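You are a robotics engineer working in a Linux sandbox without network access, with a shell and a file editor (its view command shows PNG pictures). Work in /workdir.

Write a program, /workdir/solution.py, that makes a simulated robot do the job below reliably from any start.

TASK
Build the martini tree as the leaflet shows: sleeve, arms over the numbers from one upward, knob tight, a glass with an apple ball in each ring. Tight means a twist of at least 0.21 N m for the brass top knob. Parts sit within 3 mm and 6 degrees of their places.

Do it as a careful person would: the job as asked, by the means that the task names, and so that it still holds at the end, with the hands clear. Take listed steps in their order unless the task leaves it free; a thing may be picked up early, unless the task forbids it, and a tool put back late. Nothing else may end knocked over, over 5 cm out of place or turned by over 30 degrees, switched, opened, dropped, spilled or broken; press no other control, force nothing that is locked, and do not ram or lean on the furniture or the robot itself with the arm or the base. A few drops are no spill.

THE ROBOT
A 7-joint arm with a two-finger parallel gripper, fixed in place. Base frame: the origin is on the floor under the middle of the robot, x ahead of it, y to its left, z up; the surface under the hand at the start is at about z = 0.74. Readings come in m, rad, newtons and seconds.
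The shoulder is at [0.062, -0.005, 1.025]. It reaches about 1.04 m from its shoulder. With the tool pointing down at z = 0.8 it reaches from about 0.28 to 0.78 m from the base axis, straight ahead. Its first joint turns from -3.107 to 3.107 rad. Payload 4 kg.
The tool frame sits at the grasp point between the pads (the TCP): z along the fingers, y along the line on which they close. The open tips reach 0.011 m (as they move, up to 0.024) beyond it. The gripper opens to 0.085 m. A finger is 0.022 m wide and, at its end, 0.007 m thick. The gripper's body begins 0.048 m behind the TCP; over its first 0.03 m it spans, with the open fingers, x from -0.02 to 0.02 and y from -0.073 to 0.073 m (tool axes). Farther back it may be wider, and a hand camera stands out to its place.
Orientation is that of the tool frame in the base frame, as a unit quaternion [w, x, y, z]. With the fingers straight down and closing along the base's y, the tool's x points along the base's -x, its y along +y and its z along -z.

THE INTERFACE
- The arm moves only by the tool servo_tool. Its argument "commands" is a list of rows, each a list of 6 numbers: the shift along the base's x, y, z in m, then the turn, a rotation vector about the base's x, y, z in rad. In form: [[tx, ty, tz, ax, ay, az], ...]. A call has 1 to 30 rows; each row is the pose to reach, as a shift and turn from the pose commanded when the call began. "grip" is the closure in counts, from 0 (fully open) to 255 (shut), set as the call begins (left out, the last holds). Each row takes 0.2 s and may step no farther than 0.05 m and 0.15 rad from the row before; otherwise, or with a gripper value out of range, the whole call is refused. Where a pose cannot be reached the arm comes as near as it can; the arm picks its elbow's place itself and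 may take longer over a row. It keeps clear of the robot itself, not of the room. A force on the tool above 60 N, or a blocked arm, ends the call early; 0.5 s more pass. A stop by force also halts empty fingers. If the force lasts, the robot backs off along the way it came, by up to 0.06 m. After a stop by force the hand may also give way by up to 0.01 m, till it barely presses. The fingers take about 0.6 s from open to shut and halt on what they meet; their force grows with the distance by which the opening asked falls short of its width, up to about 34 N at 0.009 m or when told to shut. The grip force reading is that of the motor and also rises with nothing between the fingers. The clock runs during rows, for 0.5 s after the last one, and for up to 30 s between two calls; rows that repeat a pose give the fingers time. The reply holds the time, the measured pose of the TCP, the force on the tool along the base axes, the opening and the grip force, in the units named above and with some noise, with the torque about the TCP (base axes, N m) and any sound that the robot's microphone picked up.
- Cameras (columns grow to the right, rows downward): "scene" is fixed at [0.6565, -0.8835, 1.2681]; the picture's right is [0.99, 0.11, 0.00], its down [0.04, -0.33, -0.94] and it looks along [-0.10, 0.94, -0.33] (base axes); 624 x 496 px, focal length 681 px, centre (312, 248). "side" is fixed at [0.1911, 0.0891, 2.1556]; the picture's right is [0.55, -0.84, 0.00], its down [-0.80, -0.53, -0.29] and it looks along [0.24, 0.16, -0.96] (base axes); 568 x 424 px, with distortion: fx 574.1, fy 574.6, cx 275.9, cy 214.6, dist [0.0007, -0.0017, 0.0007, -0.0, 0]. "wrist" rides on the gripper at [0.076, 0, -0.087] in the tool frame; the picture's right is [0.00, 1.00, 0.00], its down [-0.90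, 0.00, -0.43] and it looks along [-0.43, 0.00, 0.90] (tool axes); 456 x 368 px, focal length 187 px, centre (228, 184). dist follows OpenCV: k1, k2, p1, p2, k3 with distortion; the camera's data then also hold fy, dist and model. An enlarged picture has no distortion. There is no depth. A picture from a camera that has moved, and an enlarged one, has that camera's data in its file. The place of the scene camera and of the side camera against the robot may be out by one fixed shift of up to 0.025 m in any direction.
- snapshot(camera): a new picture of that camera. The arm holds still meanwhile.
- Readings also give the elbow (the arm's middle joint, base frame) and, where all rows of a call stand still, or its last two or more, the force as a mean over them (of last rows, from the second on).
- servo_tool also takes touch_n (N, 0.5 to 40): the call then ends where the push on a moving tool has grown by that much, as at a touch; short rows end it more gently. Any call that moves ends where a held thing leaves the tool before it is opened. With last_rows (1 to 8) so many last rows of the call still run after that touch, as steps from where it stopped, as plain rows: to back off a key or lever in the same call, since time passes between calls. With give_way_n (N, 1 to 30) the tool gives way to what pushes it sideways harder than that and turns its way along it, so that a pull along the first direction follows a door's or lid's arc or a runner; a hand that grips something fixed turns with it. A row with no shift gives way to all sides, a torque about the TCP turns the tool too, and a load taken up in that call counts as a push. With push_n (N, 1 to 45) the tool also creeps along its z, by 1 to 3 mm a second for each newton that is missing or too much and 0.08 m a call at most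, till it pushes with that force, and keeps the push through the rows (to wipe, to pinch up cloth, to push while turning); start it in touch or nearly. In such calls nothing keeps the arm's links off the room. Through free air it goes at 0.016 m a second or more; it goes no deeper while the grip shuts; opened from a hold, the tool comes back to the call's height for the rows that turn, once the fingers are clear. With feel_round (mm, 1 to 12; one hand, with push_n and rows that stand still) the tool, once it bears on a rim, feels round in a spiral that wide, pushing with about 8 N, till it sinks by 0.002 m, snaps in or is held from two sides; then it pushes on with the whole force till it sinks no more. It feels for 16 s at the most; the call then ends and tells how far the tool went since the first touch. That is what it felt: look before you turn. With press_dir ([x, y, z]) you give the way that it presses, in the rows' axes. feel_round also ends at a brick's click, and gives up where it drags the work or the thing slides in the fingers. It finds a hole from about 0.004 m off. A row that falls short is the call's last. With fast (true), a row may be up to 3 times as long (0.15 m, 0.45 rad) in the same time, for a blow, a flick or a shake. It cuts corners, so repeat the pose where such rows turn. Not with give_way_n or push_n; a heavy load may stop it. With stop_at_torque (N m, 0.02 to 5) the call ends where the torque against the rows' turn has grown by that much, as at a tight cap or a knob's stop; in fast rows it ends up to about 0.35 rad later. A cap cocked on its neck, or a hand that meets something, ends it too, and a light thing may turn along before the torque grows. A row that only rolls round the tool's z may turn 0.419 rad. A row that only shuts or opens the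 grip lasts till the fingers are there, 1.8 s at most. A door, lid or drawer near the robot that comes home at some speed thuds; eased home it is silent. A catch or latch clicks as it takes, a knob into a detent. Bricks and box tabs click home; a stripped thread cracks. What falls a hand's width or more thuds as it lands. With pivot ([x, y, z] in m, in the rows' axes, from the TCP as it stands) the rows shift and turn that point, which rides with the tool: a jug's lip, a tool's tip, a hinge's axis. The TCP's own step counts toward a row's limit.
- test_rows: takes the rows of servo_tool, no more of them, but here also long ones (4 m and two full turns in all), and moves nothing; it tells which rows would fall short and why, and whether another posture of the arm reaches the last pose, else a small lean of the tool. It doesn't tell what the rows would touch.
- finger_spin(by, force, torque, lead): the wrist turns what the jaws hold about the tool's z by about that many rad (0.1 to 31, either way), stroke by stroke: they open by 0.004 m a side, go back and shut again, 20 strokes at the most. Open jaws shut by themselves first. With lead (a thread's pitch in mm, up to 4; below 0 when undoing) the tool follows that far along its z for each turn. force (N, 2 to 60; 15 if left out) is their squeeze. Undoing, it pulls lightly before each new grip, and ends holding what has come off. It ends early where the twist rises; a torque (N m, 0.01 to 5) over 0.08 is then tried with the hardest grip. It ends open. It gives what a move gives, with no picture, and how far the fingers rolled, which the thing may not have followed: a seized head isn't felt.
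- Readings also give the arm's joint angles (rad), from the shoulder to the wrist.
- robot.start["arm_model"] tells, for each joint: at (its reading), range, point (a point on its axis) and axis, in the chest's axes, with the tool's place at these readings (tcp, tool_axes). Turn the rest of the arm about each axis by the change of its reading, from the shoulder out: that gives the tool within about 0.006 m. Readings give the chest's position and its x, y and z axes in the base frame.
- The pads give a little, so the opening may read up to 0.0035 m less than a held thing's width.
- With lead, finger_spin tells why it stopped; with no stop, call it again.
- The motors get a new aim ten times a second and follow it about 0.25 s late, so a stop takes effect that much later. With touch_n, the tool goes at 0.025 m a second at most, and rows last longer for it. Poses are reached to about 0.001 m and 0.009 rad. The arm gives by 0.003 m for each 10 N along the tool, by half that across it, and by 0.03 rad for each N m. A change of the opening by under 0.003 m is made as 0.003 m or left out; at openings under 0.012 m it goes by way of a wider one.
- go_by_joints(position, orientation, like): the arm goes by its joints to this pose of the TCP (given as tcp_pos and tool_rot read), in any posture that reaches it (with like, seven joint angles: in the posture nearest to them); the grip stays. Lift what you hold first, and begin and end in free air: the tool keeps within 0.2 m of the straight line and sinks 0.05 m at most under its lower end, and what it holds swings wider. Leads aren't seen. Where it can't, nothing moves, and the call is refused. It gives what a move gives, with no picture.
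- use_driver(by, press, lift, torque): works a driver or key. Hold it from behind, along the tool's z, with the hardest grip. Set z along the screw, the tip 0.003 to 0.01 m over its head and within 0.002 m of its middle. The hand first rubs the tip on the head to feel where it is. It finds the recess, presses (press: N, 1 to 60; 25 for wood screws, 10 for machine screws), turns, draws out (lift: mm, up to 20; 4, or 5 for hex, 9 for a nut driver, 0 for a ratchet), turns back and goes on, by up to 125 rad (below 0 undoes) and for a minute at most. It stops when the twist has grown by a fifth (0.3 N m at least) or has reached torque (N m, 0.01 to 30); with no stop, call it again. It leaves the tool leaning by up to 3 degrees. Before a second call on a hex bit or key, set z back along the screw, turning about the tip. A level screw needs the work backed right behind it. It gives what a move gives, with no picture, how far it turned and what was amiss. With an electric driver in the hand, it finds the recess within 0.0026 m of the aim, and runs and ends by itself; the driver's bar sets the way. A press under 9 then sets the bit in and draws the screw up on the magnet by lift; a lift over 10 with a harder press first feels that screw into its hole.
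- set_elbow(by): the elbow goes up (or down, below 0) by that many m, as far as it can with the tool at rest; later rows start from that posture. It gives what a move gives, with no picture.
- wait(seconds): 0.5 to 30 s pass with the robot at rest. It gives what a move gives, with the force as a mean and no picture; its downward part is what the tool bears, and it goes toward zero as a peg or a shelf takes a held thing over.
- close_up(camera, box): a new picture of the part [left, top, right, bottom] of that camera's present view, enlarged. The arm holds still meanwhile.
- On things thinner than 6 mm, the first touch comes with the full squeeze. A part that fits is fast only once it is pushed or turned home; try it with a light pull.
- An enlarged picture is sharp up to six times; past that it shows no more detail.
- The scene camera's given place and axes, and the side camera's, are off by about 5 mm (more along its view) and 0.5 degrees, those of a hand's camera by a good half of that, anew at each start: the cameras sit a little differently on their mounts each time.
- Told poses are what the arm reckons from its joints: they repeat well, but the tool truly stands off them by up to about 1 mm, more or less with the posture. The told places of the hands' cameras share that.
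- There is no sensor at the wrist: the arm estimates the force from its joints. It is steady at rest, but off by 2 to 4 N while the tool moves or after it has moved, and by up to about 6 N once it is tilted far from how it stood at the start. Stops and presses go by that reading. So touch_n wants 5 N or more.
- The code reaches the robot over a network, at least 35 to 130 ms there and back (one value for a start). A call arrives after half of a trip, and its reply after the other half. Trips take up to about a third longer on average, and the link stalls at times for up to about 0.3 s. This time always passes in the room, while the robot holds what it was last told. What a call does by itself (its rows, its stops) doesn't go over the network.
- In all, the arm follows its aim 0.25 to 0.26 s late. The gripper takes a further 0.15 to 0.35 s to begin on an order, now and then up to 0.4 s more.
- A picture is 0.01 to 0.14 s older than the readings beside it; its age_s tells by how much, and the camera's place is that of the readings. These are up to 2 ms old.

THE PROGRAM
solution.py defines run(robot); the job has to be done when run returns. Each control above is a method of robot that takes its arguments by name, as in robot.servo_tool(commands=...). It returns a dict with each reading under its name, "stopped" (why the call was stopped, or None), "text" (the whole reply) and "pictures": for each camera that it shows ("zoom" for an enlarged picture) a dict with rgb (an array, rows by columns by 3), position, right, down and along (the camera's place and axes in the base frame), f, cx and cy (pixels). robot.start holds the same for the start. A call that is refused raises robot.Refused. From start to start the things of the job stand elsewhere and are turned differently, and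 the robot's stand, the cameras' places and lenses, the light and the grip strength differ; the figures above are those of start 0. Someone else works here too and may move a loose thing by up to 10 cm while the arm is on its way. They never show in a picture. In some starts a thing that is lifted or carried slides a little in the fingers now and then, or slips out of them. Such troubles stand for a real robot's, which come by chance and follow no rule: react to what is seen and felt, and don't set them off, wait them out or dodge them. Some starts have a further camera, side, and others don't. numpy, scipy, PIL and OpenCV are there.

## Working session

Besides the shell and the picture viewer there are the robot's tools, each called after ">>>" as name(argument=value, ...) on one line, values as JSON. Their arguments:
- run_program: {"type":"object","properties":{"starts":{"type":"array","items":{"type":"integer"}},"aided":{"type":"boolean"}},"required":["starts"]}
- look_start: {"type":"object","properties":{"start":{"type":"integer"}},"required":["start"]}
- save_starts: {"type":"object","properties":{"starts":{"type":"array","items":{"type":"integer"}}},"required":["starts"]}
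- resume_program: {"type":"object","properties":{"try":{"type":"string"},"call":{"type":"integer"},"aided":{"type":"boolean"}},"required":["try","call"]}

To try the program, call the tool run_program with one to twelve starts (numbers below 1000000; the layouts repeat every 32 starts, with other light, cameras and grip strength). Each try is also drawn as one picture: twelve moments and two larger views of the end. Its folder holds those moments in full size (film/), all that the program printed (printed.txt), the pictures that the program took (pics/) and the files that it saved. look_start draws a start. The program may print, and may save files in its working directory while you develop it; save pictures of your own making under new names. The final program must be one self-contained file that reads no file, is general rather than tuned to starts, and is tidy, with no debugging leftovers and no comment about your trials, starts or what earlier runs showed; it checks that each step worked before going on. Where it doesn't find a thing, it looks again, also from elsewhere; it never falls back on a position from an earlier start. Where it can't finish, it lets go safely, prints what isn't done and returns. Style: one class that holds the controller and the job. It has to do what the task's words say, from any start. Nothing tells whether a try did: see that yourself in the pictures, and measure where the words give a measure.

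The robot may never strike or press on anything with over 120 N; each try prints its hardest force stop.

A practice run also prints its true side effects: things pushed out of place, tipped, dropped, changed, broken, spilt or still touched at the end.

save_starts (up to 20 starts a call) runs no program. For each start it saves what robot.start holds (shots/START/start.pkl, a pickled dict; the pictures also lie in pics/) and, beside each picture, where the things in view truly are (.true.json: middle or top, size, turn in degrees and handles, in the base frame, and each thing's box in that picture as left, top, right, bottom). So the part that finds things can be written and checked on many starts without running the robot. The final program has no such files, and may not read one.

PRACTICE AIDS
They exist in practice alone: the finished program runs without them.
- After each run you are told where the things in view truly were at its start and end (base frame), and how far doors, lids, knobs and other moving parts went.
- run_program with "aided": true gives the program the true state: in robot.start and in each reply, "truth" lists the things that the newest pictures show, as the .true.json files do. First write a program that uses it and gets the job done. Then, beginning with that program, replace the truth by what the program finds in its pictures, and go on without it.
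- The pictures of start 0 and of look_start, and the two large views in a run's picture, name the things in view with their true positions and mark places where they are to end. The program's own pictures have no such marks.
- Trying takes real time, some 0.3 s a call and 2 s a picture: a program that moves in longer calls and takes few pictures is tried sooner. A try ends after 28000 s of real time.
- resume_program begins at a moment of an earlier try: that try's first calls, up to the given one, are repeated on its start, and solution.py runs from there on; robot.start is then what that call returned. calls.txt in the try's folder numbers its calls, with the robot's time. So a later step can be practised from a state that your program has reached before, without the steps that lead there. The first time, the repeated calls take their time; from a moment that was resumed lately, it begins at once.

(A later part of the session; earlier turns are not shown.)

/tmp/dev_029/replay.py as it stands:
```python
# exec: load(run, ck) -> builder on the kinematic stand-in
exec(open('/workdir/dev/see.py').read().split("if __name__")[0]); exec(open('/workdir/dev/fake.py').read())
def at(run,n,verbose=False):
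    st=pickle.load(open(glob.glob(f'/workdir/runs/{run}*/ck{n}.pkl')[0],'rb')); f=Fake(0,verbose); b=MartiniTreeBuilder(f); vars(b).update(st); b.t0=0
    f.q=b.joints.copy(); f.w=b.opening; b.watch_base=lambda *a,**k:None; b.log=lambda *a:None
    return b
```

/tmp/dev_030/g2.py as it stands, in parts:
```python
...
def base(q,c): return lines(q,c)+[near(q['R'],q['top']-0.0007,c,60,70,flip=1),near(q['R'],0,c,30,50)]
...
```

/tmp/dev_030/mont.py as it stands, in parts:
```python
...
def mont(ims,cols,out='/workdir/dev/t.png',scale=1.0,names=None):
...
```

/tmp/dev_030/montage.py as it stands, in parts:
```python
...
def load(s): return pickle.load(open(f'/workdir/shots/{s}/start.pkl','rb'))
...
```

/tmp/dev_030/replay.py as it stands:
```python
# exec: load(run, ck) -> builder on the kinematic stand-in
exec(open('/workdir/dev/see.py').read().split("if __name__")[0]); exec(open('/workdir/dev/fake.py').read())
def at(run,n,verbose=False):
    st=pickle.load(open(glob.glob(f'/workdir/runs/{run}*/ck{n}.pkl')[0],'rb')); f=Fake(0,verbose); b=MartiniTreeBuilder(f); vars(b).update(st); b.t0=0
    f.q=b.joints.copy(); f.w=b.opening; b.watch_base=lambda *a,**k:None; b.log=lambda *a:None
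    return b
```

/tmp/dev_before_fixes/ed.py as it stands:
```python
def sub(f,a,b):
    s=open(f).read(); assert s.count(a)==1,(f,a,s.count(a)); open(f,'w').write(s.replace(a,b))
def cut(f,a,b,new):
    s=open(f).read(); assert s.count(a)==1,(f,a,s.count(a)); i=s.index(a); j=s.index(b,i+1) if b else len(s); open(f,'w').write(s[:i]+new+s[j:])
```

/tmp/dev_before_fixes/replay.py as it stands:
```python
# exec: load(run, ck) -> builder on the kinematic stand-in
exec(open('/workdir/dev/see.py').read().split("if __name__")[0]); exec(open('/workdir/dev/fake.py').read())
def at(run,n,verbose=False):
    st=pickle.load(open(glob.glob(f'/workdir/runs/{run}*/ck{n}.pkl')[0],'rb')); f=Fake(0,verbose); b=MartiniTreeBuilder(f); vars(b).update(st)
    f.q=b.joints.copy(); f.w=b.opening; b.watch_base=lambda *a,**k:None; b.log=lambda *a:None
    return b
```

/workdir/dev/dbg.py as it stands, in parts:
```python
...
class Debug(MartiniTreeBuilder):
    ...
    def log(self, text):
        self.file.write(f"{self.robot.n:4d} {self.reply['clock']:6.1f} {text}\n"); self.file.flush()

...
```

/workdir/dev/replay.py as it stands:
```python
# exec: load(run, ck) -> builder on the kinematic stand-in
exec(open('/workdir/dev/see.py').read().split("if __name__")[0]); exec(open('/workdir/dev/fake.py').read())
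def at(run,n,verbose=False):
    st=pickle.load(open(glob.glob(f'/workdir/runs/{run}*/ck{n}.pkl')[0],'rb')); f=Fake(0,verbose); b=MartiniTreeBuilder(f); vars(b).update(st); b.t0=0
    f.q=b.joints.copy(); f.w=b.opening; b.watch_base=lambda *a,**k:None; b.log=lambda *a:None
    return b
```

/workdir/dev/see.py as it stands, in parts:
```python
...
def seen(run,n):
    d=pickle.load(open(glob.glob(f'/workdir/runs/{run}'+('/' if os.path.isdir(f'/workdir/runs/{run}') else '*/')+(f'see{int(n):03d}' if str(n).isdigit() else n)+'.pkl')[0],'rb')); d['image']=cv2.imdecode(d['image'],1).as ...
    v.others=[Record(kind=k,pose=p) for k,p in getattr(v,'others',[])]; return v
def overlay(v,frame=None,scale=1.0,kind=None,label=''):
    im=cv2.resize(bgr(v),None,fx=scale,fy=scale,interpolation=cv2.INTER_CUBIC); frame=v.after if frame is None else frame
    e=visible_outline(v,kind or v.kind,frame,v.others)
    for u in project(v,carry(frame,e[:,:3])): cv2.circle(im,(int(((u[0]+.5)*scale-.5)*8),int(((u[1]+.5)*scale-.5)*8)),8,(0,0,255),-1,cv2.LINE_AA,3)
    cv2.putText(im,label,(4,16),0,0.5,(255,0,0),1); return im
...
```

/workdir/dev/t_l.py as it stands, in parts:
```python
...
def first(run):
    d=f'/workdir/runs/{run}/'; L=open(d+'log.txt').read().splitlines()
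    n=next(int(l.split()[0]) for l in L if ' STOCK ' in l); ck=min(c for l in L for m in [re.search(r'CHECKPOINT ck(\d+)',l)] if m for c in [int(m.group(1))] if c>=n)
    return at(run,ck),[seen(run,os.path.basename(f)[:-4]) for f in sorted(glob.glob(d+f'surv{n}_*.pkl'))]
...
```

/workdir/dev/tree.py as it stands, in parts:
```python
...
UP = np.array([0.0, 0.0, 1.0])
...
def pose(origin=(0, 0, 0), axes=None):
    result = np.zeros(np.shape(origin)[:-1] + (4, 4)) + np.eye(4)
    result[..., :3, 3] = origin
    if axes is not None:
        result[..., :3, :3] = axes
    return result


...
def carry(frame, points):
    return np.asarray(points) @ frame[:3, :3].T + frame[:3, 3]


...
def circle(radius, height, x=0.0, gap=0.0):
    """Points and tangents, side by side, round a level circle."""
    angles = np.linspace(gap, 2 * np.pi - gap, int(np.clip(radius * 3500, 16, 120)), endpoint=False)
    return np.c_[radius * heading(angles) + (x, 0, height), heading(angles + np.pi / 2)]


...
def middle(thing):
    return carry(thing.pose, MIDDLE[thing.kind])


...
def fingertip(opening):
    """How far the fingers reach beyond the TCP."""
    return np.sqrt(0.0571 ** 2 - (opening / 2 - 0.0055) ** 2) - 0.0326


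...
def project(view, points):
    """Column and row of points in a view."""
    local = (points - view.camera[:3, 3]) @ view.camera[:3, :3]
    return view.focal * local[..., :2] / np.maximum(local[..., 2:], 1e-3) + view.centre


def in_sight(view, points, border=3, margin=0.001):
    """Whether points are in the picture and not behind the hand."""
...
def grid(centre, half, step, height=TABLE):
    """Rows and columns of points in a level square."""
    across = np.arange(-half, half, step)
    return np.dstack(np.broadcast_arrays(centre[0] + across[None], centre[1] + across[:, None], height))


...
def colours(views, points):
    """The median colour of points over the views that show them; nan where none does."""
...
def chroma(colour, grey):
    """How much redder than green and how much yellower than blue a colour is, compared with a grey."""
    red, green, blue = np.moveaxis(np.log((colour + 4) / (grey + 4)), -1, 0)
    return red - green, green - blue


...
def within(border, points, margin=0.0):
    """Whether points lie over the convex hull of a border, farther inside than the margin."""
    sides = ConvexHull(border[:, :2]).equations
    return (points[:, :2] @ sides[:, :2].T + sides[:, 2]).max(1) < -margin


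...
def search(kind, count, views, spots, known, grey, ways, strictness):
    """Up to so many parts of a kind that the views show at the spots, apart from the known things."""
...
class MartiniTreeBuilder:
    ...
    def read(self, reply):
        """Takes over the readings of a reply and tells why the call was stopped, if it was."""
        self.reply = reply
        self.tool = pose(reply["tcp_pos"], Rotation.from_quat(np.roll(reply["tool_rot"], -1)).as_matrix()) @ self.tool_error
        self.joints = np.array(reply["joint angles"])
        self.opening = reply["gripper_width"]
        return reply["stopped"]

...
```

View /workdir/dev/t.png

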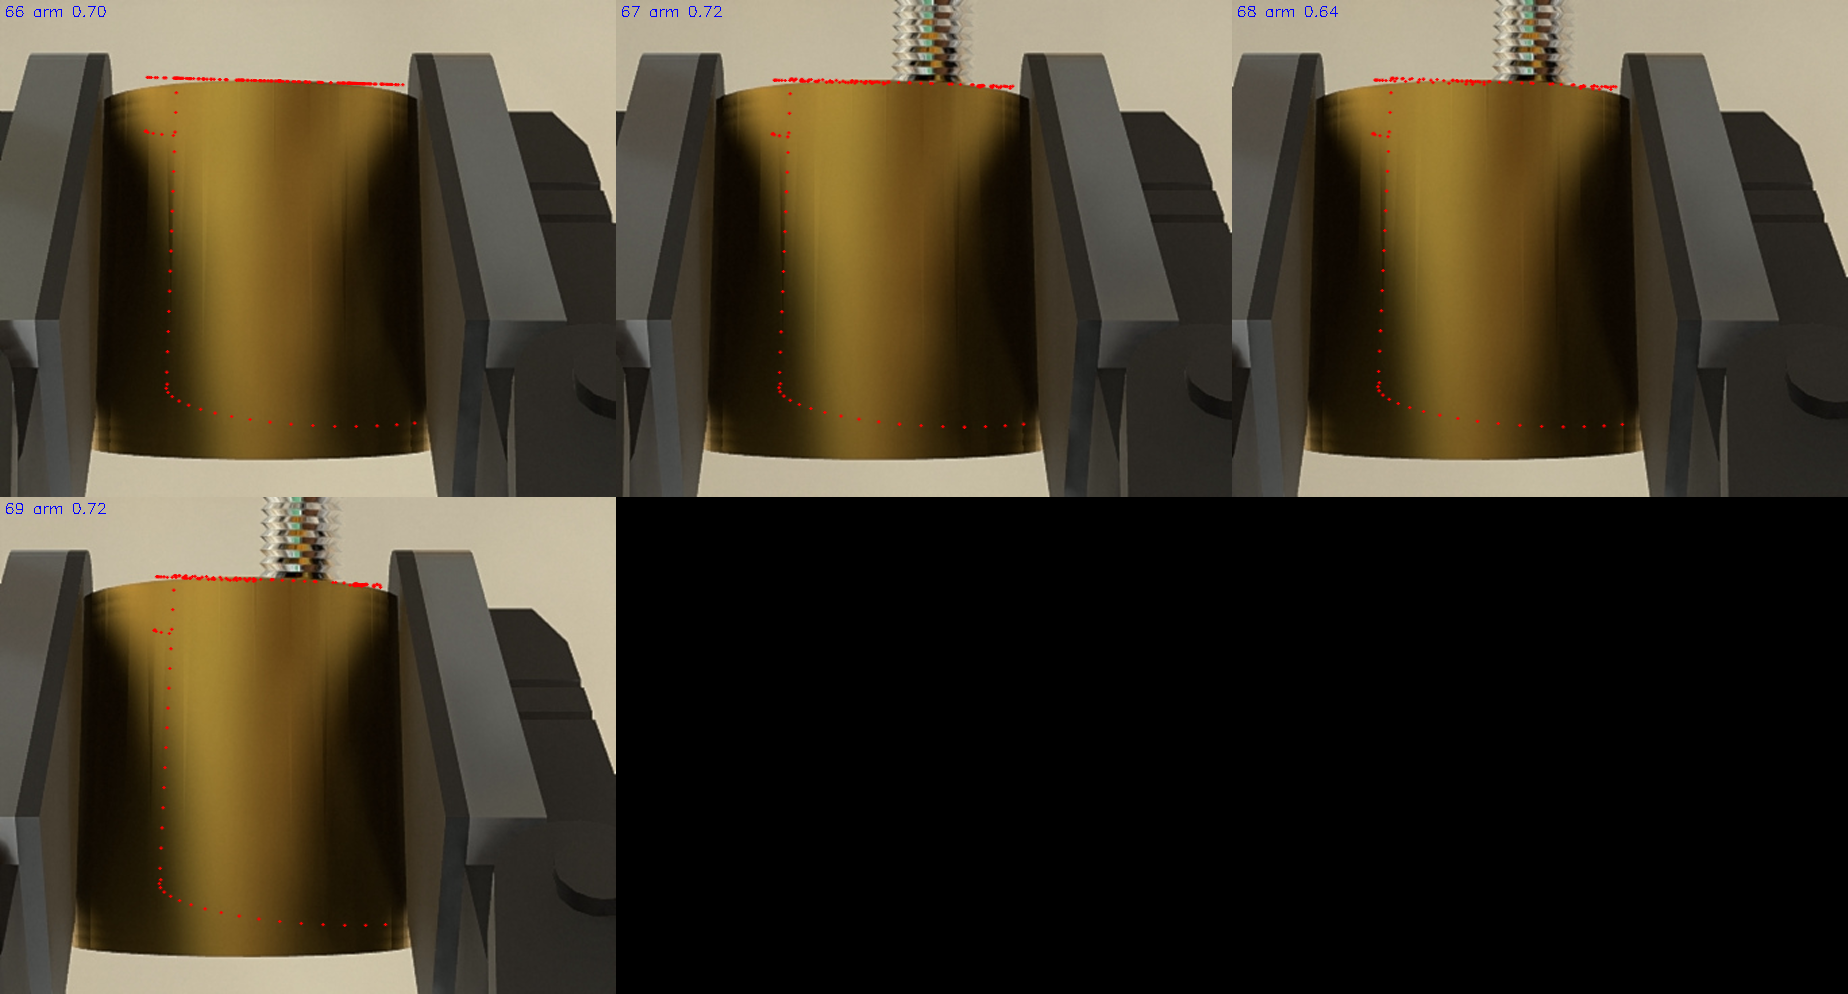

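```bash
cd /workdir && export OMP_NUM_THREADS=1 && sed -i 's/grep -v "WATCH\\|TEXT stopped/grep -v "WATCH\\|TEXT hardest\\|TEXT stopped/' dev/lg && cat > dev/t_a.py <<'EOF'
exec(open('/workdir/dev/replay.py').read())
import re,collections
R=collections.defaultdict(list)
for d in sorted(glob.glob('/workdir/runs/03[01]_start*')):
    for l in open(d+'/log.txt'):
        m=re.search(r'SEE (\d+) (\w+)\(held\) ([\d.]+) +d',l)
        if m:
            v=pickle.load(open(f'{d}/see{int(m.group(1)):03d}.pkl','rb')); g=inv(v['tool'])@v['after']
            p=carry(inv(g),fingertip(v['opening'])*UP)[2]*UP*(m.group(2)!='ball'); R[m.group(2)].append((abs(carry(g,p)[1])*1000,d[-12:],m.group(1),m.group(3)))
for k,r in R.items():
    r.sort(reverse=True); print(k,len(r),np.percentile([x[0] for x in r],[50,90,99]).round(2),[(round(x[0],1),)+x[1:] for x in r[:6]])
EOF
python dev/t_a.py
```

```text
sleeve 92 [1.3  1.97 3.44] [(np.float64(3.5), '/030_start22', '10', '0.87'), (np.float64(3.4), '/030_start22', '8', '0.84'), (np.float64(3.2), '/030_start22', '11', '0.89'), (np.float64(2.4), '/030_start16', '6', '0.84'), (np.float64(2.2), '/030_start19', '7', '0.91'), (np.float64(2.2), '/030_start16', '3', '0.92')]
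arm 402 [1.14 2.14 3.16] [(np.float64(3.5), '/030_start22', '54', '0.88'), (np.float64(3.3), '/030_start22', '29', '0.86'), (np.float64(3.2), '/030_start22', '21', '0.89'), (np.float64(3.2), '/030_start22', '49', '0.87'), (np.float64(3.2), '/030_start22', '23', '0.88'), (np.float64(3.1), '/030_start22', '48', '0.84')]
knob 93 [1.22 2.29 3.52] [(np.float64(3.5), '/030_start22', '63', '0.66'), (np.float64(3.5), '/030_start22', '66', '0.62'), (np.float64(3.4), '/030_start22', '65', '0.65'), (np.float64(2.7), '/030_start15', '74', '0.66'), (np.float64(2.6), '/031_start11', '62', '0.72'), (np.float64(2.5), '/030_start22', '62', '0.72')]
glass 432 [0.92 2.03 2.66] [(np.float64(3.7), 's/030_start4', '218', '0.46'), (np.float64(3.0), '/030_start22', '15', '0.74'), (np.float64(2.9), '/030_start22', '16', '0.70'), (np.float64(2.7), '/030_start22', '118', '0.68'), (np.float64(2.7), '/031_start23', '104', '0.70'), (np.float64(2.6), '/030_start16', '100', '0.76')]
ball 180 [1.05 2.33 3.15] [(np.float64(3.4), '/030_start22', '177', '0.70'), (np.float64(3.2), '/030_start22', '182', '0.72'), (np.float64(3.1), '/030_start22', '176', '0.73'), (np.float64(3.1), '/030_start22', '148', '0.73'), (np.float64(2.7), '/030_start15', '166', '0.68'), (np.float64(2.6), '/030_start15', '158', '0.70')]
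```

```bash
cd /workdir && for r in 031_start31 031_start1 031_start28; do echo == $r; grep -n "MISHAP" runs/$r/log.txt | cut -c1-140; done
```

```text
== 031_start31
251: 307  460.0 MISHAP the knob is not where it was
489: 575  993.0 MISHAP the glass does not go in
528: 606 1021.3 MISHAP the glass does not go in
== 031_start1
46: 106  161.7 MISHAP stopped in row 8: the held thing left the tool; the commanded pose is now the measured one
115: 226  348.1 MISHAP stopped in row 2: the force on the tool changed by as much as was asked; the commanded pose now lies on the row's lin
537: 681 1200.2 MISHAP the glass does not go in
== 031_start28
459: 506  919.6 MISHAP the glass is not where it was
509: 597 1035.5 MISHAP cannot make out the glass in the hand
```

```bash
cd /workdir && dev/lg 031_start31 538 580 175 | cut -c1-175 | head -48; echo ...; dev/lg 031_start31 606 640 175 | head -30
```

```text
 538 953.2 SEE 104 glass 0.86 d[-0.4 0.1 -0.4] r[0. 0.7 0. ] at[848.4 156.4 740.1] tilt 0.2
 539 953.2 sv [ -0.3 0.1 -55.5 0.8 15.2 1.6] {'touch_n': 8} -> p[844. 156.1 861.3] F[-2.5 0.2 -0.3] w68.4/0
 541 956.7 SEE 105 glass 0.86 d[-0.3 -0.1 0.3] r[-0. 0.2 0. ] at[848. 156.3 740.4] tilt 0.3
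 542 956.7 sv [ -0. -0.1 -24.7 0.3 1.8 0.5] {'touch_n': 8} -> p[844.2 156.2 836.5] F[-0.2 0.8 -0.5] w68.4/0
 543 958.9 sv [0. 0. 0. 0. 0. 0.] {'grip': 110} -> p[844.1 156.2 836.6] F[-0.7 -0.2 -0.6] w54.7/29
 544 960.2 sv [-0.1 0.2 79.9 -1. 1.3 -1.1] {} -> p[843.6 156.1 916.1] F[-1.9 -0.1 -1.1] w54.7/28
 545 962.4 SEE 106 glass(held) 0.76 d[ 0.3 -0.5 0.1] r[ 0.2 0. -0. ] at[847.7 156.1 819.9] tilt 0.5
 545 962.4 CHECKPOINT ck545 STEP glass 3 held glass
 550 970.1 SEE 107 glass(held) 0.76 d[-1.2 0.6 -0.3] r[-0.2 0.2 0. ] at[561.2 237.8 939.6] tilt 0.5
 551 970.1 SEE 108 arm 0.75 d[-1.9 2.9 -0. ] r[ 0. 0. -0.2] at[510.6 309.1 907.4] tilt 0.2
 552 970.1 sv [ -1.2 1.8 -20.6 6.7 -5.7 -0.4] {'touch_n': 6} -> p[ 559.3 235.4 1015.5] F[-0.4 -1.4 -2.7] w54.7/28
 553 972.6 SEE 109 glass(held) 0.76 d[-0.2 -0. 0.2] r[ 0.1 -0.1 0. ] at[560.2 240.9 919.3] tilt 0.4
 554 972.6 sv [ 0.4 -0. -19.2 -2.6 2.3 -0.5] {'touch_n': 5} -> p[ 559.5 235.1 1012. ] F[-0.9 -0.8 1.1] w54.7/28 STOP row 4: 
 555 974.3 sv [ 0. -0.4 3.4 -1.9 3.4 1.2] {'touch_n': 6} -> p[ 559.8 234.2 1014.8] F[ 0.7 0.7 -2.1] w54.7/28
 556 975.3 SEE 110 glass(held) 0.77 d[-0. 0.2 0. ] r[0. 0.1 0. ] at[560.5 239.9 918.6] tilt 0.3
 557 975.3 sv [ -0.1 -0. -18.9 -1.7 -0.5 0.3] {'touch_n': 5} -> p[ 560. 234.4 1011.9] F[-2.2 -0.3 -1. ] w54.7/28 STOP row 4: 
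 558 977.0 sv [ 1. 0.7 3.4 -2.3 1.8 1.1] {'touch_n': 6} -> p[ 560.5 235.6 1014.9] F[ 0.3 -1.1 -0.6] w54.7/28
 559 978.0 SEE 111 glass(held) 0.76 d[ 0.4 -0.1 -0.1] r[ 0.1 -0.1 -0. ] at[561.7 241.1 918.7] tilt 0.4
 560 978.0 sv [ -0.2 0.1 -18.8 -2.6 2. -0.1] {'touch_n': 5} -> p[ 561.1 235.7 1012. ] F[ 0. -1.6 -1.6] w54.7/27 STOP row 4: 
 561 979.8 sv [-2.4 0.3 3.4 5. -3.2 -0.1] {'touch_n': 6} -> p[ 558.5 235.3 1014.8] F[ 0.5 -1.1 -1.4] w54.7/28
 562 980.8 SEE 112 glass(held) 0.74 d[0. 0.3 0.3] r[0.1 0. 0. ] at[559.7 241. 918.8] tilt 0.3
 563 980.8 sv [ 0.1 0. -19.1 -2.8 1. -0.2] {'touch_n': 5} -> p[ 559.1 235.3 1012. ] F[-2.5 -0.6 0.7] w54.7/28 STOP row 4: 
 564 982.5 sv [ 0.8 -1.6 3.1 -5.3 3.1 1.1] {'touch_n': 6} -> p[ 559.4 233.6 1015.2] F[-1.1 -0.2 -1.5] w54.7/28
 565 983.5 SEE 113 glass(held) 0.77 d[-0. -0.1 -0.5] r[-0.2 0. 0. ] at[559.8 238.1 918.7] tilt 0.5
 566 983.5 sv [ 0.1 -0.1 -18.5 4.7 -1.8 -0.2] {'touch_n': 5} -> p[ 559.5 233.8 1011.6] F[-0.9 -0.1 -0.3] w54.7/28 STOP row 3: 
 567 985.0 sv [ 1. 2.5 4. 7.7 -5.1 -0.5] {'touch_n': 6} -> p[ 560. 236.7 1015.6] F[ 0.2 -0.5 -2.1] w54.7/28
 568 986.0 SEE 114 glass(held) 0.75 d[-0.4 -0. 0.5] r[0.2 0.2 0. ] at[560.6 242.3 919.6] tilt 0.3
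 569 986.0 sv [ 0.4 0.1 -19.4 -4.4 -2.5 0.2] {'touch_n': 5} -> p[ 559.9 236.6 1011.6] F[-0.7 -1.2 1.4] w54.7/28 STOP row 4: 
 570 987.7 sv [-1.7 -1.9 3.6 -7.3 -1.8 0.6] {'touch_n': 6} -> p[ 558.4 235.1 1015.5] F[-0.4 -0.3 -3.2] w54.7/28
 571 988.7 SEE 115 glass(held) 0.77 d[ 0.3 -0.3 0.1] r[ 0. 0. -0.] at[559.3 239.8 919.5] tilt 0.1
 572 988.7 sv [ -0.3 0.2 -19.2 0.1 -0.3 -0. ] {'touch_n': 5} -> p[ 558.5 234.7 1011.8] F[-0.2 -1.4 0.9] w54.7/28 STOP row 3: 
 573 990.3 sv [ 2.7 -0.1 3.3 1. -2.7 -0.7] {'touch_n': 6} -> p[ 561. 234.9 1014.8] F[-1.6 -0.1 -1.5] w54.7/27
 574 991.3 SEE 116 glass(held) 0.76 d[ 0.1 0.1 -0.1] r[-0.1 -0. -0. ] at[562.5 239.5 918.8] tilt 0.4
 575 991.3 sv [ 0. -0.2 -18.9 1.6 2.4 -0.1] {'touch_n': 5} -> p[ 561.7 235.2 1011.6] F[-0.5 -0.6 -0.6] w54.7/28 STOP row 4: 
 575 993.0 MISHAP the glass does not go in
 577 994.0 sv [-0.7 -1.9 24.5 1.3 14.4 0.1] {'touch_n': 8} -> p[ 560.9 232.7 1036.6] F[-1.6 -0.3 -1.8] w54.7/27
 577 995.8 CHECKPOINT ck577 STEP glass 3 held glass
...
 606 1019.6 sv [ -0.3 0. -19.1 1.4 -1.2 -1.8] {'touch_n': 5} -> p[ 561.6 234.5 1011.1] F[-1.7 -0.4 -1.6] w54.7/28 STOP row 4: 
 606 1021.3 MISHAP the glass does not go in
 608 1022.4 sv [-2.5 1. 24.9 -3.6 5.7 -4.7] {'touch_n': 8} -> p[ 559.3 235.3 1036.5] F[-1. -1.6 -2.5] w54.7/27
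 608 1024.1 CHECKPOINT ck608 STEP glass 3 held glass
 612 1027.5 SEE 127 glass(held) 0.79 d[-0.7 0.6 -0.1] r[-0.1 -0.2 -0. ] at[560.3 240.8 940.6] tilt 0.4
 613 1027.5 SEE 128 arm 0.62 d[ 0.1 0.1 -0. ] r[-0. 0. 0.2] at[510.6 309.1 907.4] tilt 0.2
 614 1027.5 sv [ 0.8 -0.8 -21.6 3.9 4.6 -0.8] {'touch_n': 6} -> p[ 562.4 235.1 1014.2] F[ 0. -0.4 -1.2] w54.7/27
 615 1029.9 SEE 129 glass(held) 0.76 d[0.1 0.1 0. ] r[-0. 0.1 -0. ] at[560.4 240.1 918.5] tilt 0.3
 616 1029.9 sv [ 0. -0.1 -18.9 1.4 -0.8 -0.2] {'touch_n': 5} -> p[ 563.3 234.7 1011.3] F[0. 0.7 1.4] w54.7/27 STOP row 3: 
 617 1031.5 sv [-0.9 -0.2 3.4 -0.7 -4.3 -0.6] {'touch_n': 6} -> p[ 561.9 234.6 1014.2] F[-1.1 1.3 -1.6] w54.7/27
 618 1033.2 SEE 130 glass(held) 0.77 d[ 0.3 -0.2 -0.2] r[ 0.1 0. -0. ] at[559.5 239.9 918.4] tilt 0.3
 619 1033.2 sv [ -0.1 0.2 -18.7 -1.4 -1.6 -0.2] {'touch_n': 5} -> p[ 562.1 234.6 1011.4] F[-0.6 0.7 -0.3] w54.7/27 STOP row 3: 
 620 1034.6 sv [ 1.5 0.7 3.5 -1.8 -4.6 -0.6] {'touch_n': 6} -> p[ 563.2 234.7 1015. ] F[ 0.1 -1.7 -0.5] w54.7/27
 621 1035.6 SEE 131 glass(held) 0.76 d[-0.3 -0. 0.1] r[-0.1 0. -0. ] at[561.3 240. 919.3] tilt 0.2
 622 1035.6 sv [ 0.4 0.1 -19.1 0.9 0.8 0.1] {'touch_n': 5} -> p[ 563.1 234.9 1011.3] F[-0.3 -1. 0.7] w54.7/27 STOP row 4: 
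 623 1037.3 sv [-1.1 1. 3.5 0.1 2.7 -1.8] {'touch_n': 6} -> p[ 563. 236.1 1014.4] F[ 0.8 -1.5 -1.7] w54.7/27
 624 1038.2 SEE 132 glass(held) 0.75 d[ 0.2 -0.4 0.2] r[-0. 0.1 -0. ] at[561.2 241. 918.9] tilt 0.2
 625 1038.2 sv [ -0.5 0.3 -19.1 -0.1 0. 0. ] {'touch_n': 5} -> p[ 562.3 236.6 1011.5] F[ 0.4 -1.5 0.1] w54.7/28 STOP row 3: 
 626 1039.8 sv [ 0.7 -2.4 3.1 -0.9 2.5 0.1] {'touch_n': 6} -> p[ 563.2 234.3 1014.3] F[-0.3 0.4 -0.3] w54.7/28
 627 1040.8 SEE 133 glass(held) 0.75 d[ 0.1 0.4 -0. ] r[-0.1 0. -0. ] at[561.5 239.5 918.8] tilt 0.2
 628 1040.8 sv [ -0.2 -0.5 -18.9 1.2 0.5 0.1] {'touch_n': 5} -> p[ 563. 234.2 1011.3] F[ 0.9 0.5 -0.1] w54.7/27 STOP row 4: 
 629 1042.6 sv [ 0.5 2.2 3.3 1.8 1.4 -1.8] {'touch_n': 6} -> p[ 563.6 236.4 1014.5] F[-1. 0.2 -1.4] w54.7/28
 630 1043.5 SEE 134 glass(held) 0.72 d[ 0. -0.3 -0.5] r[-0. 0. -0.] at[561.8 241.3 918.5] tilt 0.1
 631 1043.5 sv [ -0.1 0.3 -18.5 0.4 0.1 2.5] {'touch_n': 5} -> p[ 563.4 236.3 1011.2] F[ 0. 0. -0.6] w54.7/28 STOP row 4: 
 632 1045.2 sv [-2.5 -1.4 3.9 0.9 0.5 8.3] {'touch_n': 6} -> p[ 561.4 234.7 1015.2] F[-0.3 -1.8 0. ] w54.7/27
 633 1046.2 SEE 135 glass(held) 0.76 d[-0.6 0.4 0.4] r[-0.1 0.1 0. ] at[558.2 239.9 919.6] tilt 0.5
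 634 1046.2 sv [ 0.3 -0.4 -19.4 1.6 -4.4 -0.2] {'touch_n': 5} -> p[ 561.2 234.8 1011. ] F[ 0.8 -0.3 -1. ] w54.7/27 STOP row 5: 
 635 1048.0 sv [ 3.5 -0.7 3.7 1.8 -10.4 -0.8] {'touch_n': 6} -> p[ 564.9 234.4 1015. ] F[ 0.4 -0.7 -0.8] w54.7/27
 636 1049.0 SEE 136 glass(held) 0.76 d[ 0.1 -0.4 0.2] r[ 0. 0.3 -0. ] at[562.6 239.4 919.6] tilt 0.1
 637 1049.0 sv [ -0.4 0.3 -19.3 -0.5 -4.3 -0.3] {'touch_n': 5} -> p[564. 234.5 995.4] F[ 0. -1.9 -0.5] w54.7/28
```

```bash
cd /workdir && export OMP_NUM_THREADS=1 && dev/lg 031_start1 640 730 175 | grep -v " sv \[.*touch_n': 6}" | cut -c1-150 | grep "arm\|MISHAP\|F\[.*w5[0-9.]*/[0-9]*$" | head -20; cat > dev/t_a.py <<'EOF'
exec(open('/workdir/dev/replay.py').read())
import re
L=open('/workdir/runs/031_start1/log.txt').read()
n=[int(m.group(2)) for m in re.finditer(r'^ *(\d+) .*SEE (\d+) arm ',L,re.M) if 640<int(m.group(1))<720]; print(n)
vs=[seen('031_start31',108),seen('031_start31',128)]+[seen('031_start1',k) for k in n[:2]]
mont([overlay(v,scale=1.9,label=f'{v.kind} {v.score:.2f}') for v in vs],2)
EOF
python dev/t_a.py
```

```text
 648 1160.3 sv [0. 0. 0. 0. 0. 0.] {'grip': 110} -> p[ 483.3 -430.4 846.3] F[-0.9 0.6 2.3] w54.8/20
 649 1162.3 sv [-0.1 -0.1 80.1 -1.3 -0.3 -0.5] {} -> p[ 483.2 -430.5 926.5] F[ 0.5 1.3 -0.6] w54.8/20
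 657 1176.1 SEE 113 arm 0.73 d[ 0.3 -0.1 0. ] r[ 0. 0. -0.1] at[ 474.9 -146.8 906.7] tilt 0.4
 681 1200.2 MISHAP the glass does not go in
 683 1201.4 sv [ 0.2 -1.1 24.8 77.5 36.1 1.3] {'touch_n': 8} -> p[ 393.6 -124.2 1038.9] F[ 0.1 0.2 -0.7] w54.4/19
 688 1206.8 SEE 123 arm 0.75 d[0.3 0.4 0.1] r[0. 0. 0.3] at[ 475.2 -146.4 906.8] tilt 0.3
 691 1209.3 sv [ 1.1 -1.5 -19.1 -9.9 5.3 -0.1] {'touch_n': 5} -> p[ 396.4 -124.1 999.2] F[-0.1 0.5 0.4] w54.0/18
 692 1212.0 sv [ 0.1 -0. -45.8 -0.1 1.2 -0.9] {'touch_n': 5} -> p[ 396.6 -124.1 953.8] F[ 0.4 -0.2 1.8] w54.0/19
 694 1214.6 sv [ 0. -0.5 -13.6 28.6 3. -0.2] {'touch_n': 5} -> p[ 396.9 -124.9 941. ] F[-0.4 -0.2 2.4] w54.0/19
 710 1237.1 sv [0. 0. 0. 0. 0. 0.] {'grip': 110} -> p[ 666.6 -430.6 837.8] F[-1.4 0.3 2. ] w55.6/20
 711 1239.2 sv [-0.2 0. 80. -1.7 -0.5 -0.4] {} -> p[ 666.5 -430.5 916.5] F[0.3 1.3 0.6] w55.6/21
 718 1250.9 SEE 131 arm 0.83 d[-0.5 0.5 -0.1] r[0. 0. 0.4] at[ 474.6 -145.7 936.1] tilt 0.3
 721 1253.5 sv [ -0.1 -0.3 -19.6 -23. -4. -0.6] {'touch_n': 5} -> p[ 428.2 -219.3 1026.4] F[0.7 1.3 0.8] w55.2/20
 722 1256.2 sv [ 0.1 -0. -46. -1.9 -0.6 -0.9] {'touch_n': 5} -> p[ 428.3 -219.6 980.4] F[0.7 1.9 1.5] w55.2/20
 724 1258.8 sv [ -0.3 0.2 -11.3 24.2 3. -0.4] {'touch_n': 5} -> p[ 428.2 -219.2 969.6] F[0.1 0.2 1.5] w55.2/20
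[113, 123, 131]
```

View /workdir/dev/t.png

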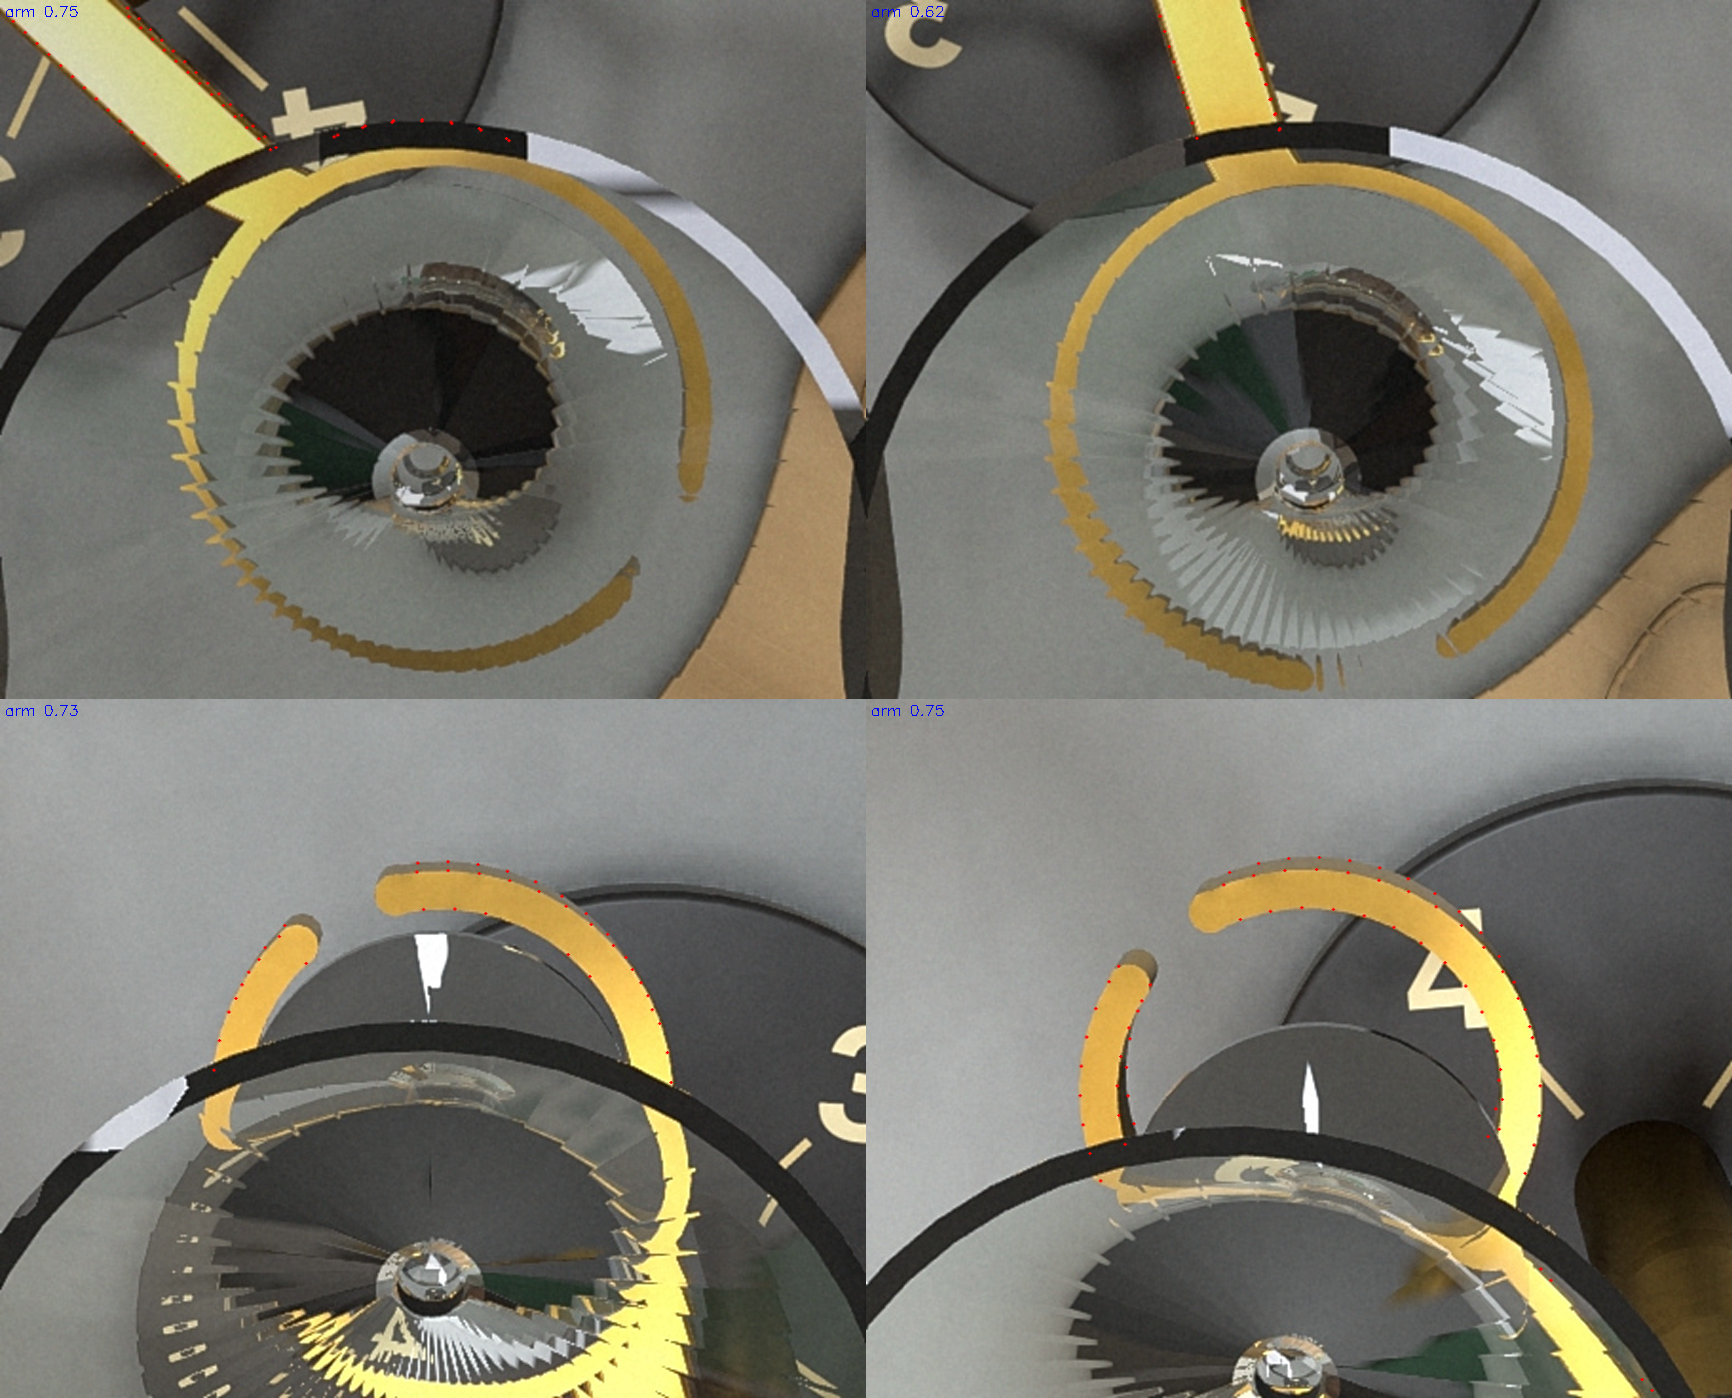

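```bash
cd /workdir && export OMP_NUM_THREADS=1; dev/lg 031_start1 650 695 175 | grep "SEE" | cut -c1-130; dev/lg 031_start28 588 604 175 | cut -c1-150; dev/lg 031_start1 218 230 200 | cut -c1-200; cat > dev/t_a.py <<'EOF'
exec(open('/workdir/dev/replay.py').read())
vs=[seen('031_start1',k) for k in (111,112,114,116,121,124)]
mont([overlay(v,scale=1.3,label=f'{v.kind} {v.score:.2f}') for v in vs],3)
EOF
python dev/t_a.py
```

```text
 650 1164.5 SEE 111 glass(held) 0.68 d[-1.4 0.5 -0.6] r[-0. 1.9 0. ] at[ 484.5 -430.8 827.4] tilt 0.4
 656 1176.1 SEE 112 glass(held) 0.69 d[-2.6 2.2 -2.4] r[ 1.9 0.5 -0. ] at[ 389.8 -119.5 937.2] tilt 1.9
 657 1176.1 SEE 113 arm 0.73 d[ 0.3 -0.1 0. ] r[ 0. 0. -0.1] at[ 474.9 -146.8 906.7] tilt 0.4
 659 1178.7 SEE 114 glass(held) 0.63 d[-0.4 -0.3 2.4] r[1.7 1.5 0.1] at[ 391.4 -121.1 920.3] tilt 2.4
 662 1181.9 SEE 115 glass(held) 0.59 d[-0.8 0.9 1.2] r[1.5 0.9 0. ] at[ 391.6 -121. 919.9] tilt 1.4
 665 1184.8 SEE 116 glass(held) 0.53 d[ 0.2 -0.1 -0.2] r[-0.7 -0.2 -0. ] at[ 392.4 -124.4 918.1] tilt 0.9
 668 1187.4 SEE 117 glass(held) 0.54 d[ 0.1 0.2 -0.2] r[0.1 0.1 0. ] at[ 394.9 -121.9 917.7] tilt 0.2
 671 1190.1 SEE 118 glass(held) 0.60 d[0.1 0.5 0.8] r[ 0.9 -0.4 -0. ] at[ 392.2 -120.9 918.4] tilt 0.8
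 674 1192.9 SEE 119 glass(held) 0.57 d[ 0.1 -0.9 -1.2] r[-1.2 -0. 0. ] at[ 393.5 -126.6 916.9] tilt 1.1
 677 1195.6 SEE 120 glass(held) 0.55 d[0.3 0.1 0.1] r[ 0.2 -0. 0. ] at[ 395.3 -121.4 918.3] tilt 0.4
 680 1198.5 SEE 121 glass(held) 0.64 d[0.4 0.6 0.4] r[ 1.4 -1.2 -0.1] at[ 392.1 -121.3 918.5] tilt 1.8
 687 1206.8 SEE 122 glass(held) 0.67 d[ 2.8 -2. -2.5] r[-1.4 -2.6 0. ] at[ 398.1 -126.1 937.4] tilt 2.8
 688 1206.8 SEE 123 arm 0.75 d[0.3 0.4 0.1] r[0. 0. 0.3] at[ 475.2 -146.4 906.8] tilt 0.3
 690 1209.3 SEE 124 glass(held) 0.59 d[-0.7 2. 0.3] r[ 0.6 -0.3 0. ] at[ 392.7 -120.6 918. ] tilt 0.7
 693 1214.6 SEE 125 glass(held) 0.69 d[ 0. -0.9 1.7] r[-1.6 -0.1 -0. ] at[ 393.9 -125.1 854.8] tilt 1.7
 590 1026.1 SEE 121 glass 0.60 d[-0.7 0.7 0.4] r[0.9 1. 0.4] at[901. 191.9 758. ] tilt 83.3
 591 1026.1 sv [ 9. 11.2 -53.5 14.6 17.1 8.1] {'touch_n': 8} -> p[950.3 132.9 800.7] F[ 0. 0.4 -3.2] w68.5/0
 593 1029.7 SEE 122 glass 0.51 d[ 0.5 -0.5 0.1] r[0.1 0.2 0.2] at[901.5 191.2 758.3] tilt 83.5
 594 1029.7 sv [ 4.9 4.4 -24. 2.8 3.7 3.4] {'touch_n': 8} -> p[955.5 137.8 777.6] F[ 0. -0.2 -2.4] w68.5/0
 595 1032.1 sv [0. 0. 0. 0. 0. 0.] {'grip': 110} -> p[955.6 136.9 777. ] F[ 0.4 0. -2.9] w55.6/33
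 596 1033.3 sv [-13.3 -15.3 77.5 1.6 -0.6 0.6] {} -> p[941.9 122.2 854.4] F[-0.8 0.2 -4.4] w55.6/33
 597 1035.5 SEE 123 glass(held) 0.37 NOT THERE d[0. 0. 0.] r[0. 0. 0.] at[887.6 176.4 835.7] tilt 83.6
 597 1035.5 SEE 124 glass(held) 0.37 NOT THERE d[0. 0. 0.] r[0. 0. 0.] at[887.6 176.4 835.7] tilt 83.6
 597 1035.5 MISHAP cannot make out the glass in the hand
 599 1038.8 sv [ -0.6 0.3 0.2 -19.7 -18.5 -10.4] {'touch_n': 8} -> p[941.1 122.1 854.4] F[ 0. 1.1 -3.7] w55.6/33
 599 1040.5 CHECKPOINT ck599 STEP glass 4 held glass
 222 345.0 sv [0. 0. 0. 0. 0. 0.] {'grip': 138} -> p[679.3 122.8 857.3] F[-0.8 0.4 -0.2] w39.1/0
 225 345.8 SEE 13 arm 0.84 d[ 1.8 -0.4 -1. ] r[ 0.2 -0.5 -0.1] at[669.1 134.3 741.7] tilt 7.0
 226 345.8 sv [ -5.8 0.4 -55.4 0.6 -7.5 3.1] {'touch_n': 8} -> p[677.3 122.4 842.6] F[-1. 1.3 -0.2] w39.1/0 STOP row 2: 
 226 348.1 MISHAP stopped in row 2: 
 228 349.2 sv [ 2. 0.4 14.7 -0.9 -2.1 -2.3] {'touch_n': 20} -> p[679. 123.2 857.3] F[ 0.3 1.5 -0.2] w39.1/0
 228 350.6 CHECKPOINT ck228 STEP arm 0 
```

View /workdir/dev/t.png

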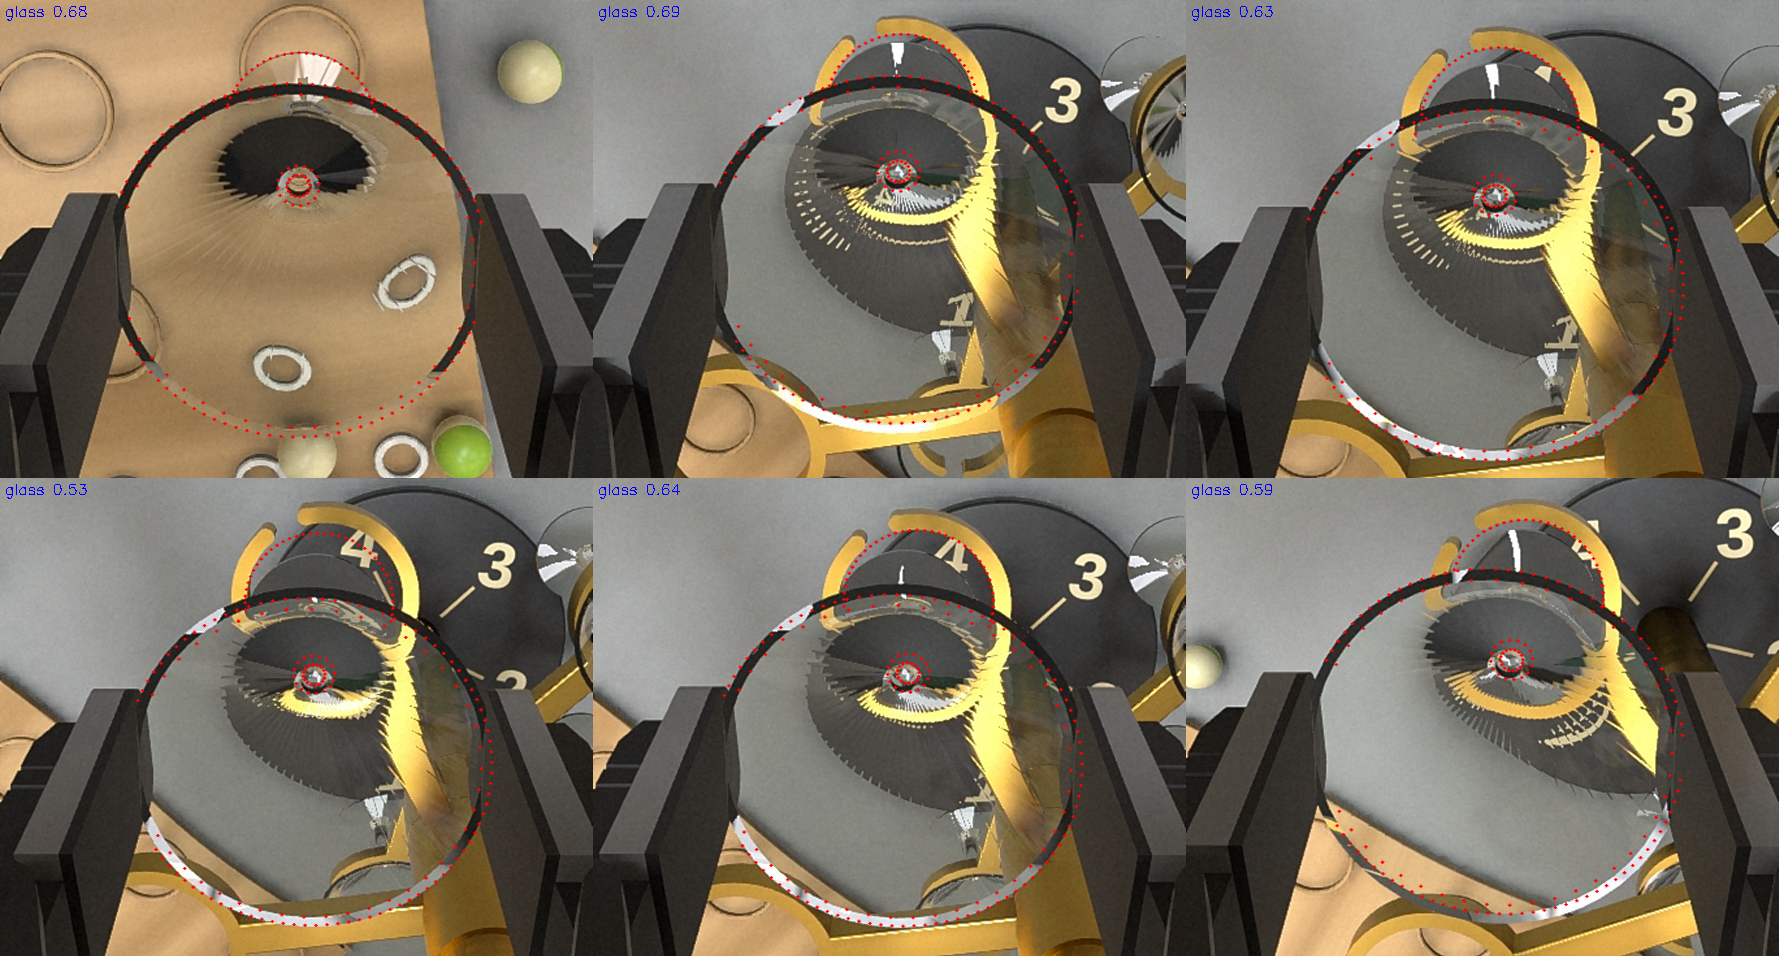

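```bash
cd /workdir && export OMP_NUM_THREADS=1; cat dev/ed.py; cat > dev/t_a.py <<'EOF'
exec(open('/workdir/dev/t_l.py').read().split("RUNS=")[0])
ims=[]
for run in ['032_start2','032_start11','032_start16','032_start18']:
    b,views=first(run); pts=grid(b.base.pose[:3,3],0.8,0.005); r,y=chroma(colours(views,pts),b.grey)
    m=(np.nan_to_num(y)>0.3)&(np.nan_to_num(r)>0)&(norm(pts-b.base.pose[:3,3],axis=2)>0.5)&within(b.table,pts.reshape(-1,3),0.03).reshape(r.shape)
    m=cv2.morphologyEx(m.astype(np.uint8),cv2.MORPH_OPEN,np.ones((5,5))); n,lab,st,ce=cv2.connectedComponentsWithStats(m); k=1+st[1:,4].argmax(); c=pts[lab==k].mean(0)
    print(run,n-1,st[k],c.round(3),round(norm(c-b.base.pose[:3,3]),2),'nearest part',round(min(norm(middle(t)-c) for t in b.loose),2))
    v=max([v for v in views if in_sight(v,c[None]+[[0,0,0],[0,0,.1]],30).all()],key=lambda v:norm((v.camera[:3,3]-c)[:2]))
    im=v.image.clip(0,255).astype(np.uint8)[...,::-1].copy()
    for h in (0,.05,.1):
        for u in project(v,c+circle(0.03,h)[::4,:3]): cv2.circle(im,tuple(u.astype(int)),0,(0,0,255),-1)
    u=project(v,c+0.04*UP); ims.append(cv2.resize(cv2.getRectSubPix(im,(180,180),tuple(u)),None,fx=2.2,fy=2.2))
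mont(ims,4)
EOF
python dev/t_a.py
```

```text
def rep(f, a, b):
    p='/workdir/dev/'+f; s=open(p).read(); assert s.count(a)==1,(f,a,s.count(a)); open(p,'w').write(s.replace(a,b))
def span(f, a, b, new):
    p='/workdir/dev/'+f; s=open(p).read(); assert s.count(a)==1,(f,a,s.count(a)); i=s.index(a); j=s.index(b,i+1) if b else len(s); open(p,'w').write(s[:i]+new+s[j:])
032_start2 1 [250  79   6   7  40] [ 0.95 -0.12  0.74] 0.6 nearest part 0.17
032_start11 1 [240  83  10   9  79] [ 0.99 -0.02  0.74] 0.56 nearest part 0.23
032_start16 1 [166  32   9   9  59] [ 0.54 -0.67  0.74] 0.62 nearest part 0.28
032_start18 1 [243  82   6   5  30] [ 0.88 -0.05  0.74] 0.57 nearest part 0.17
```

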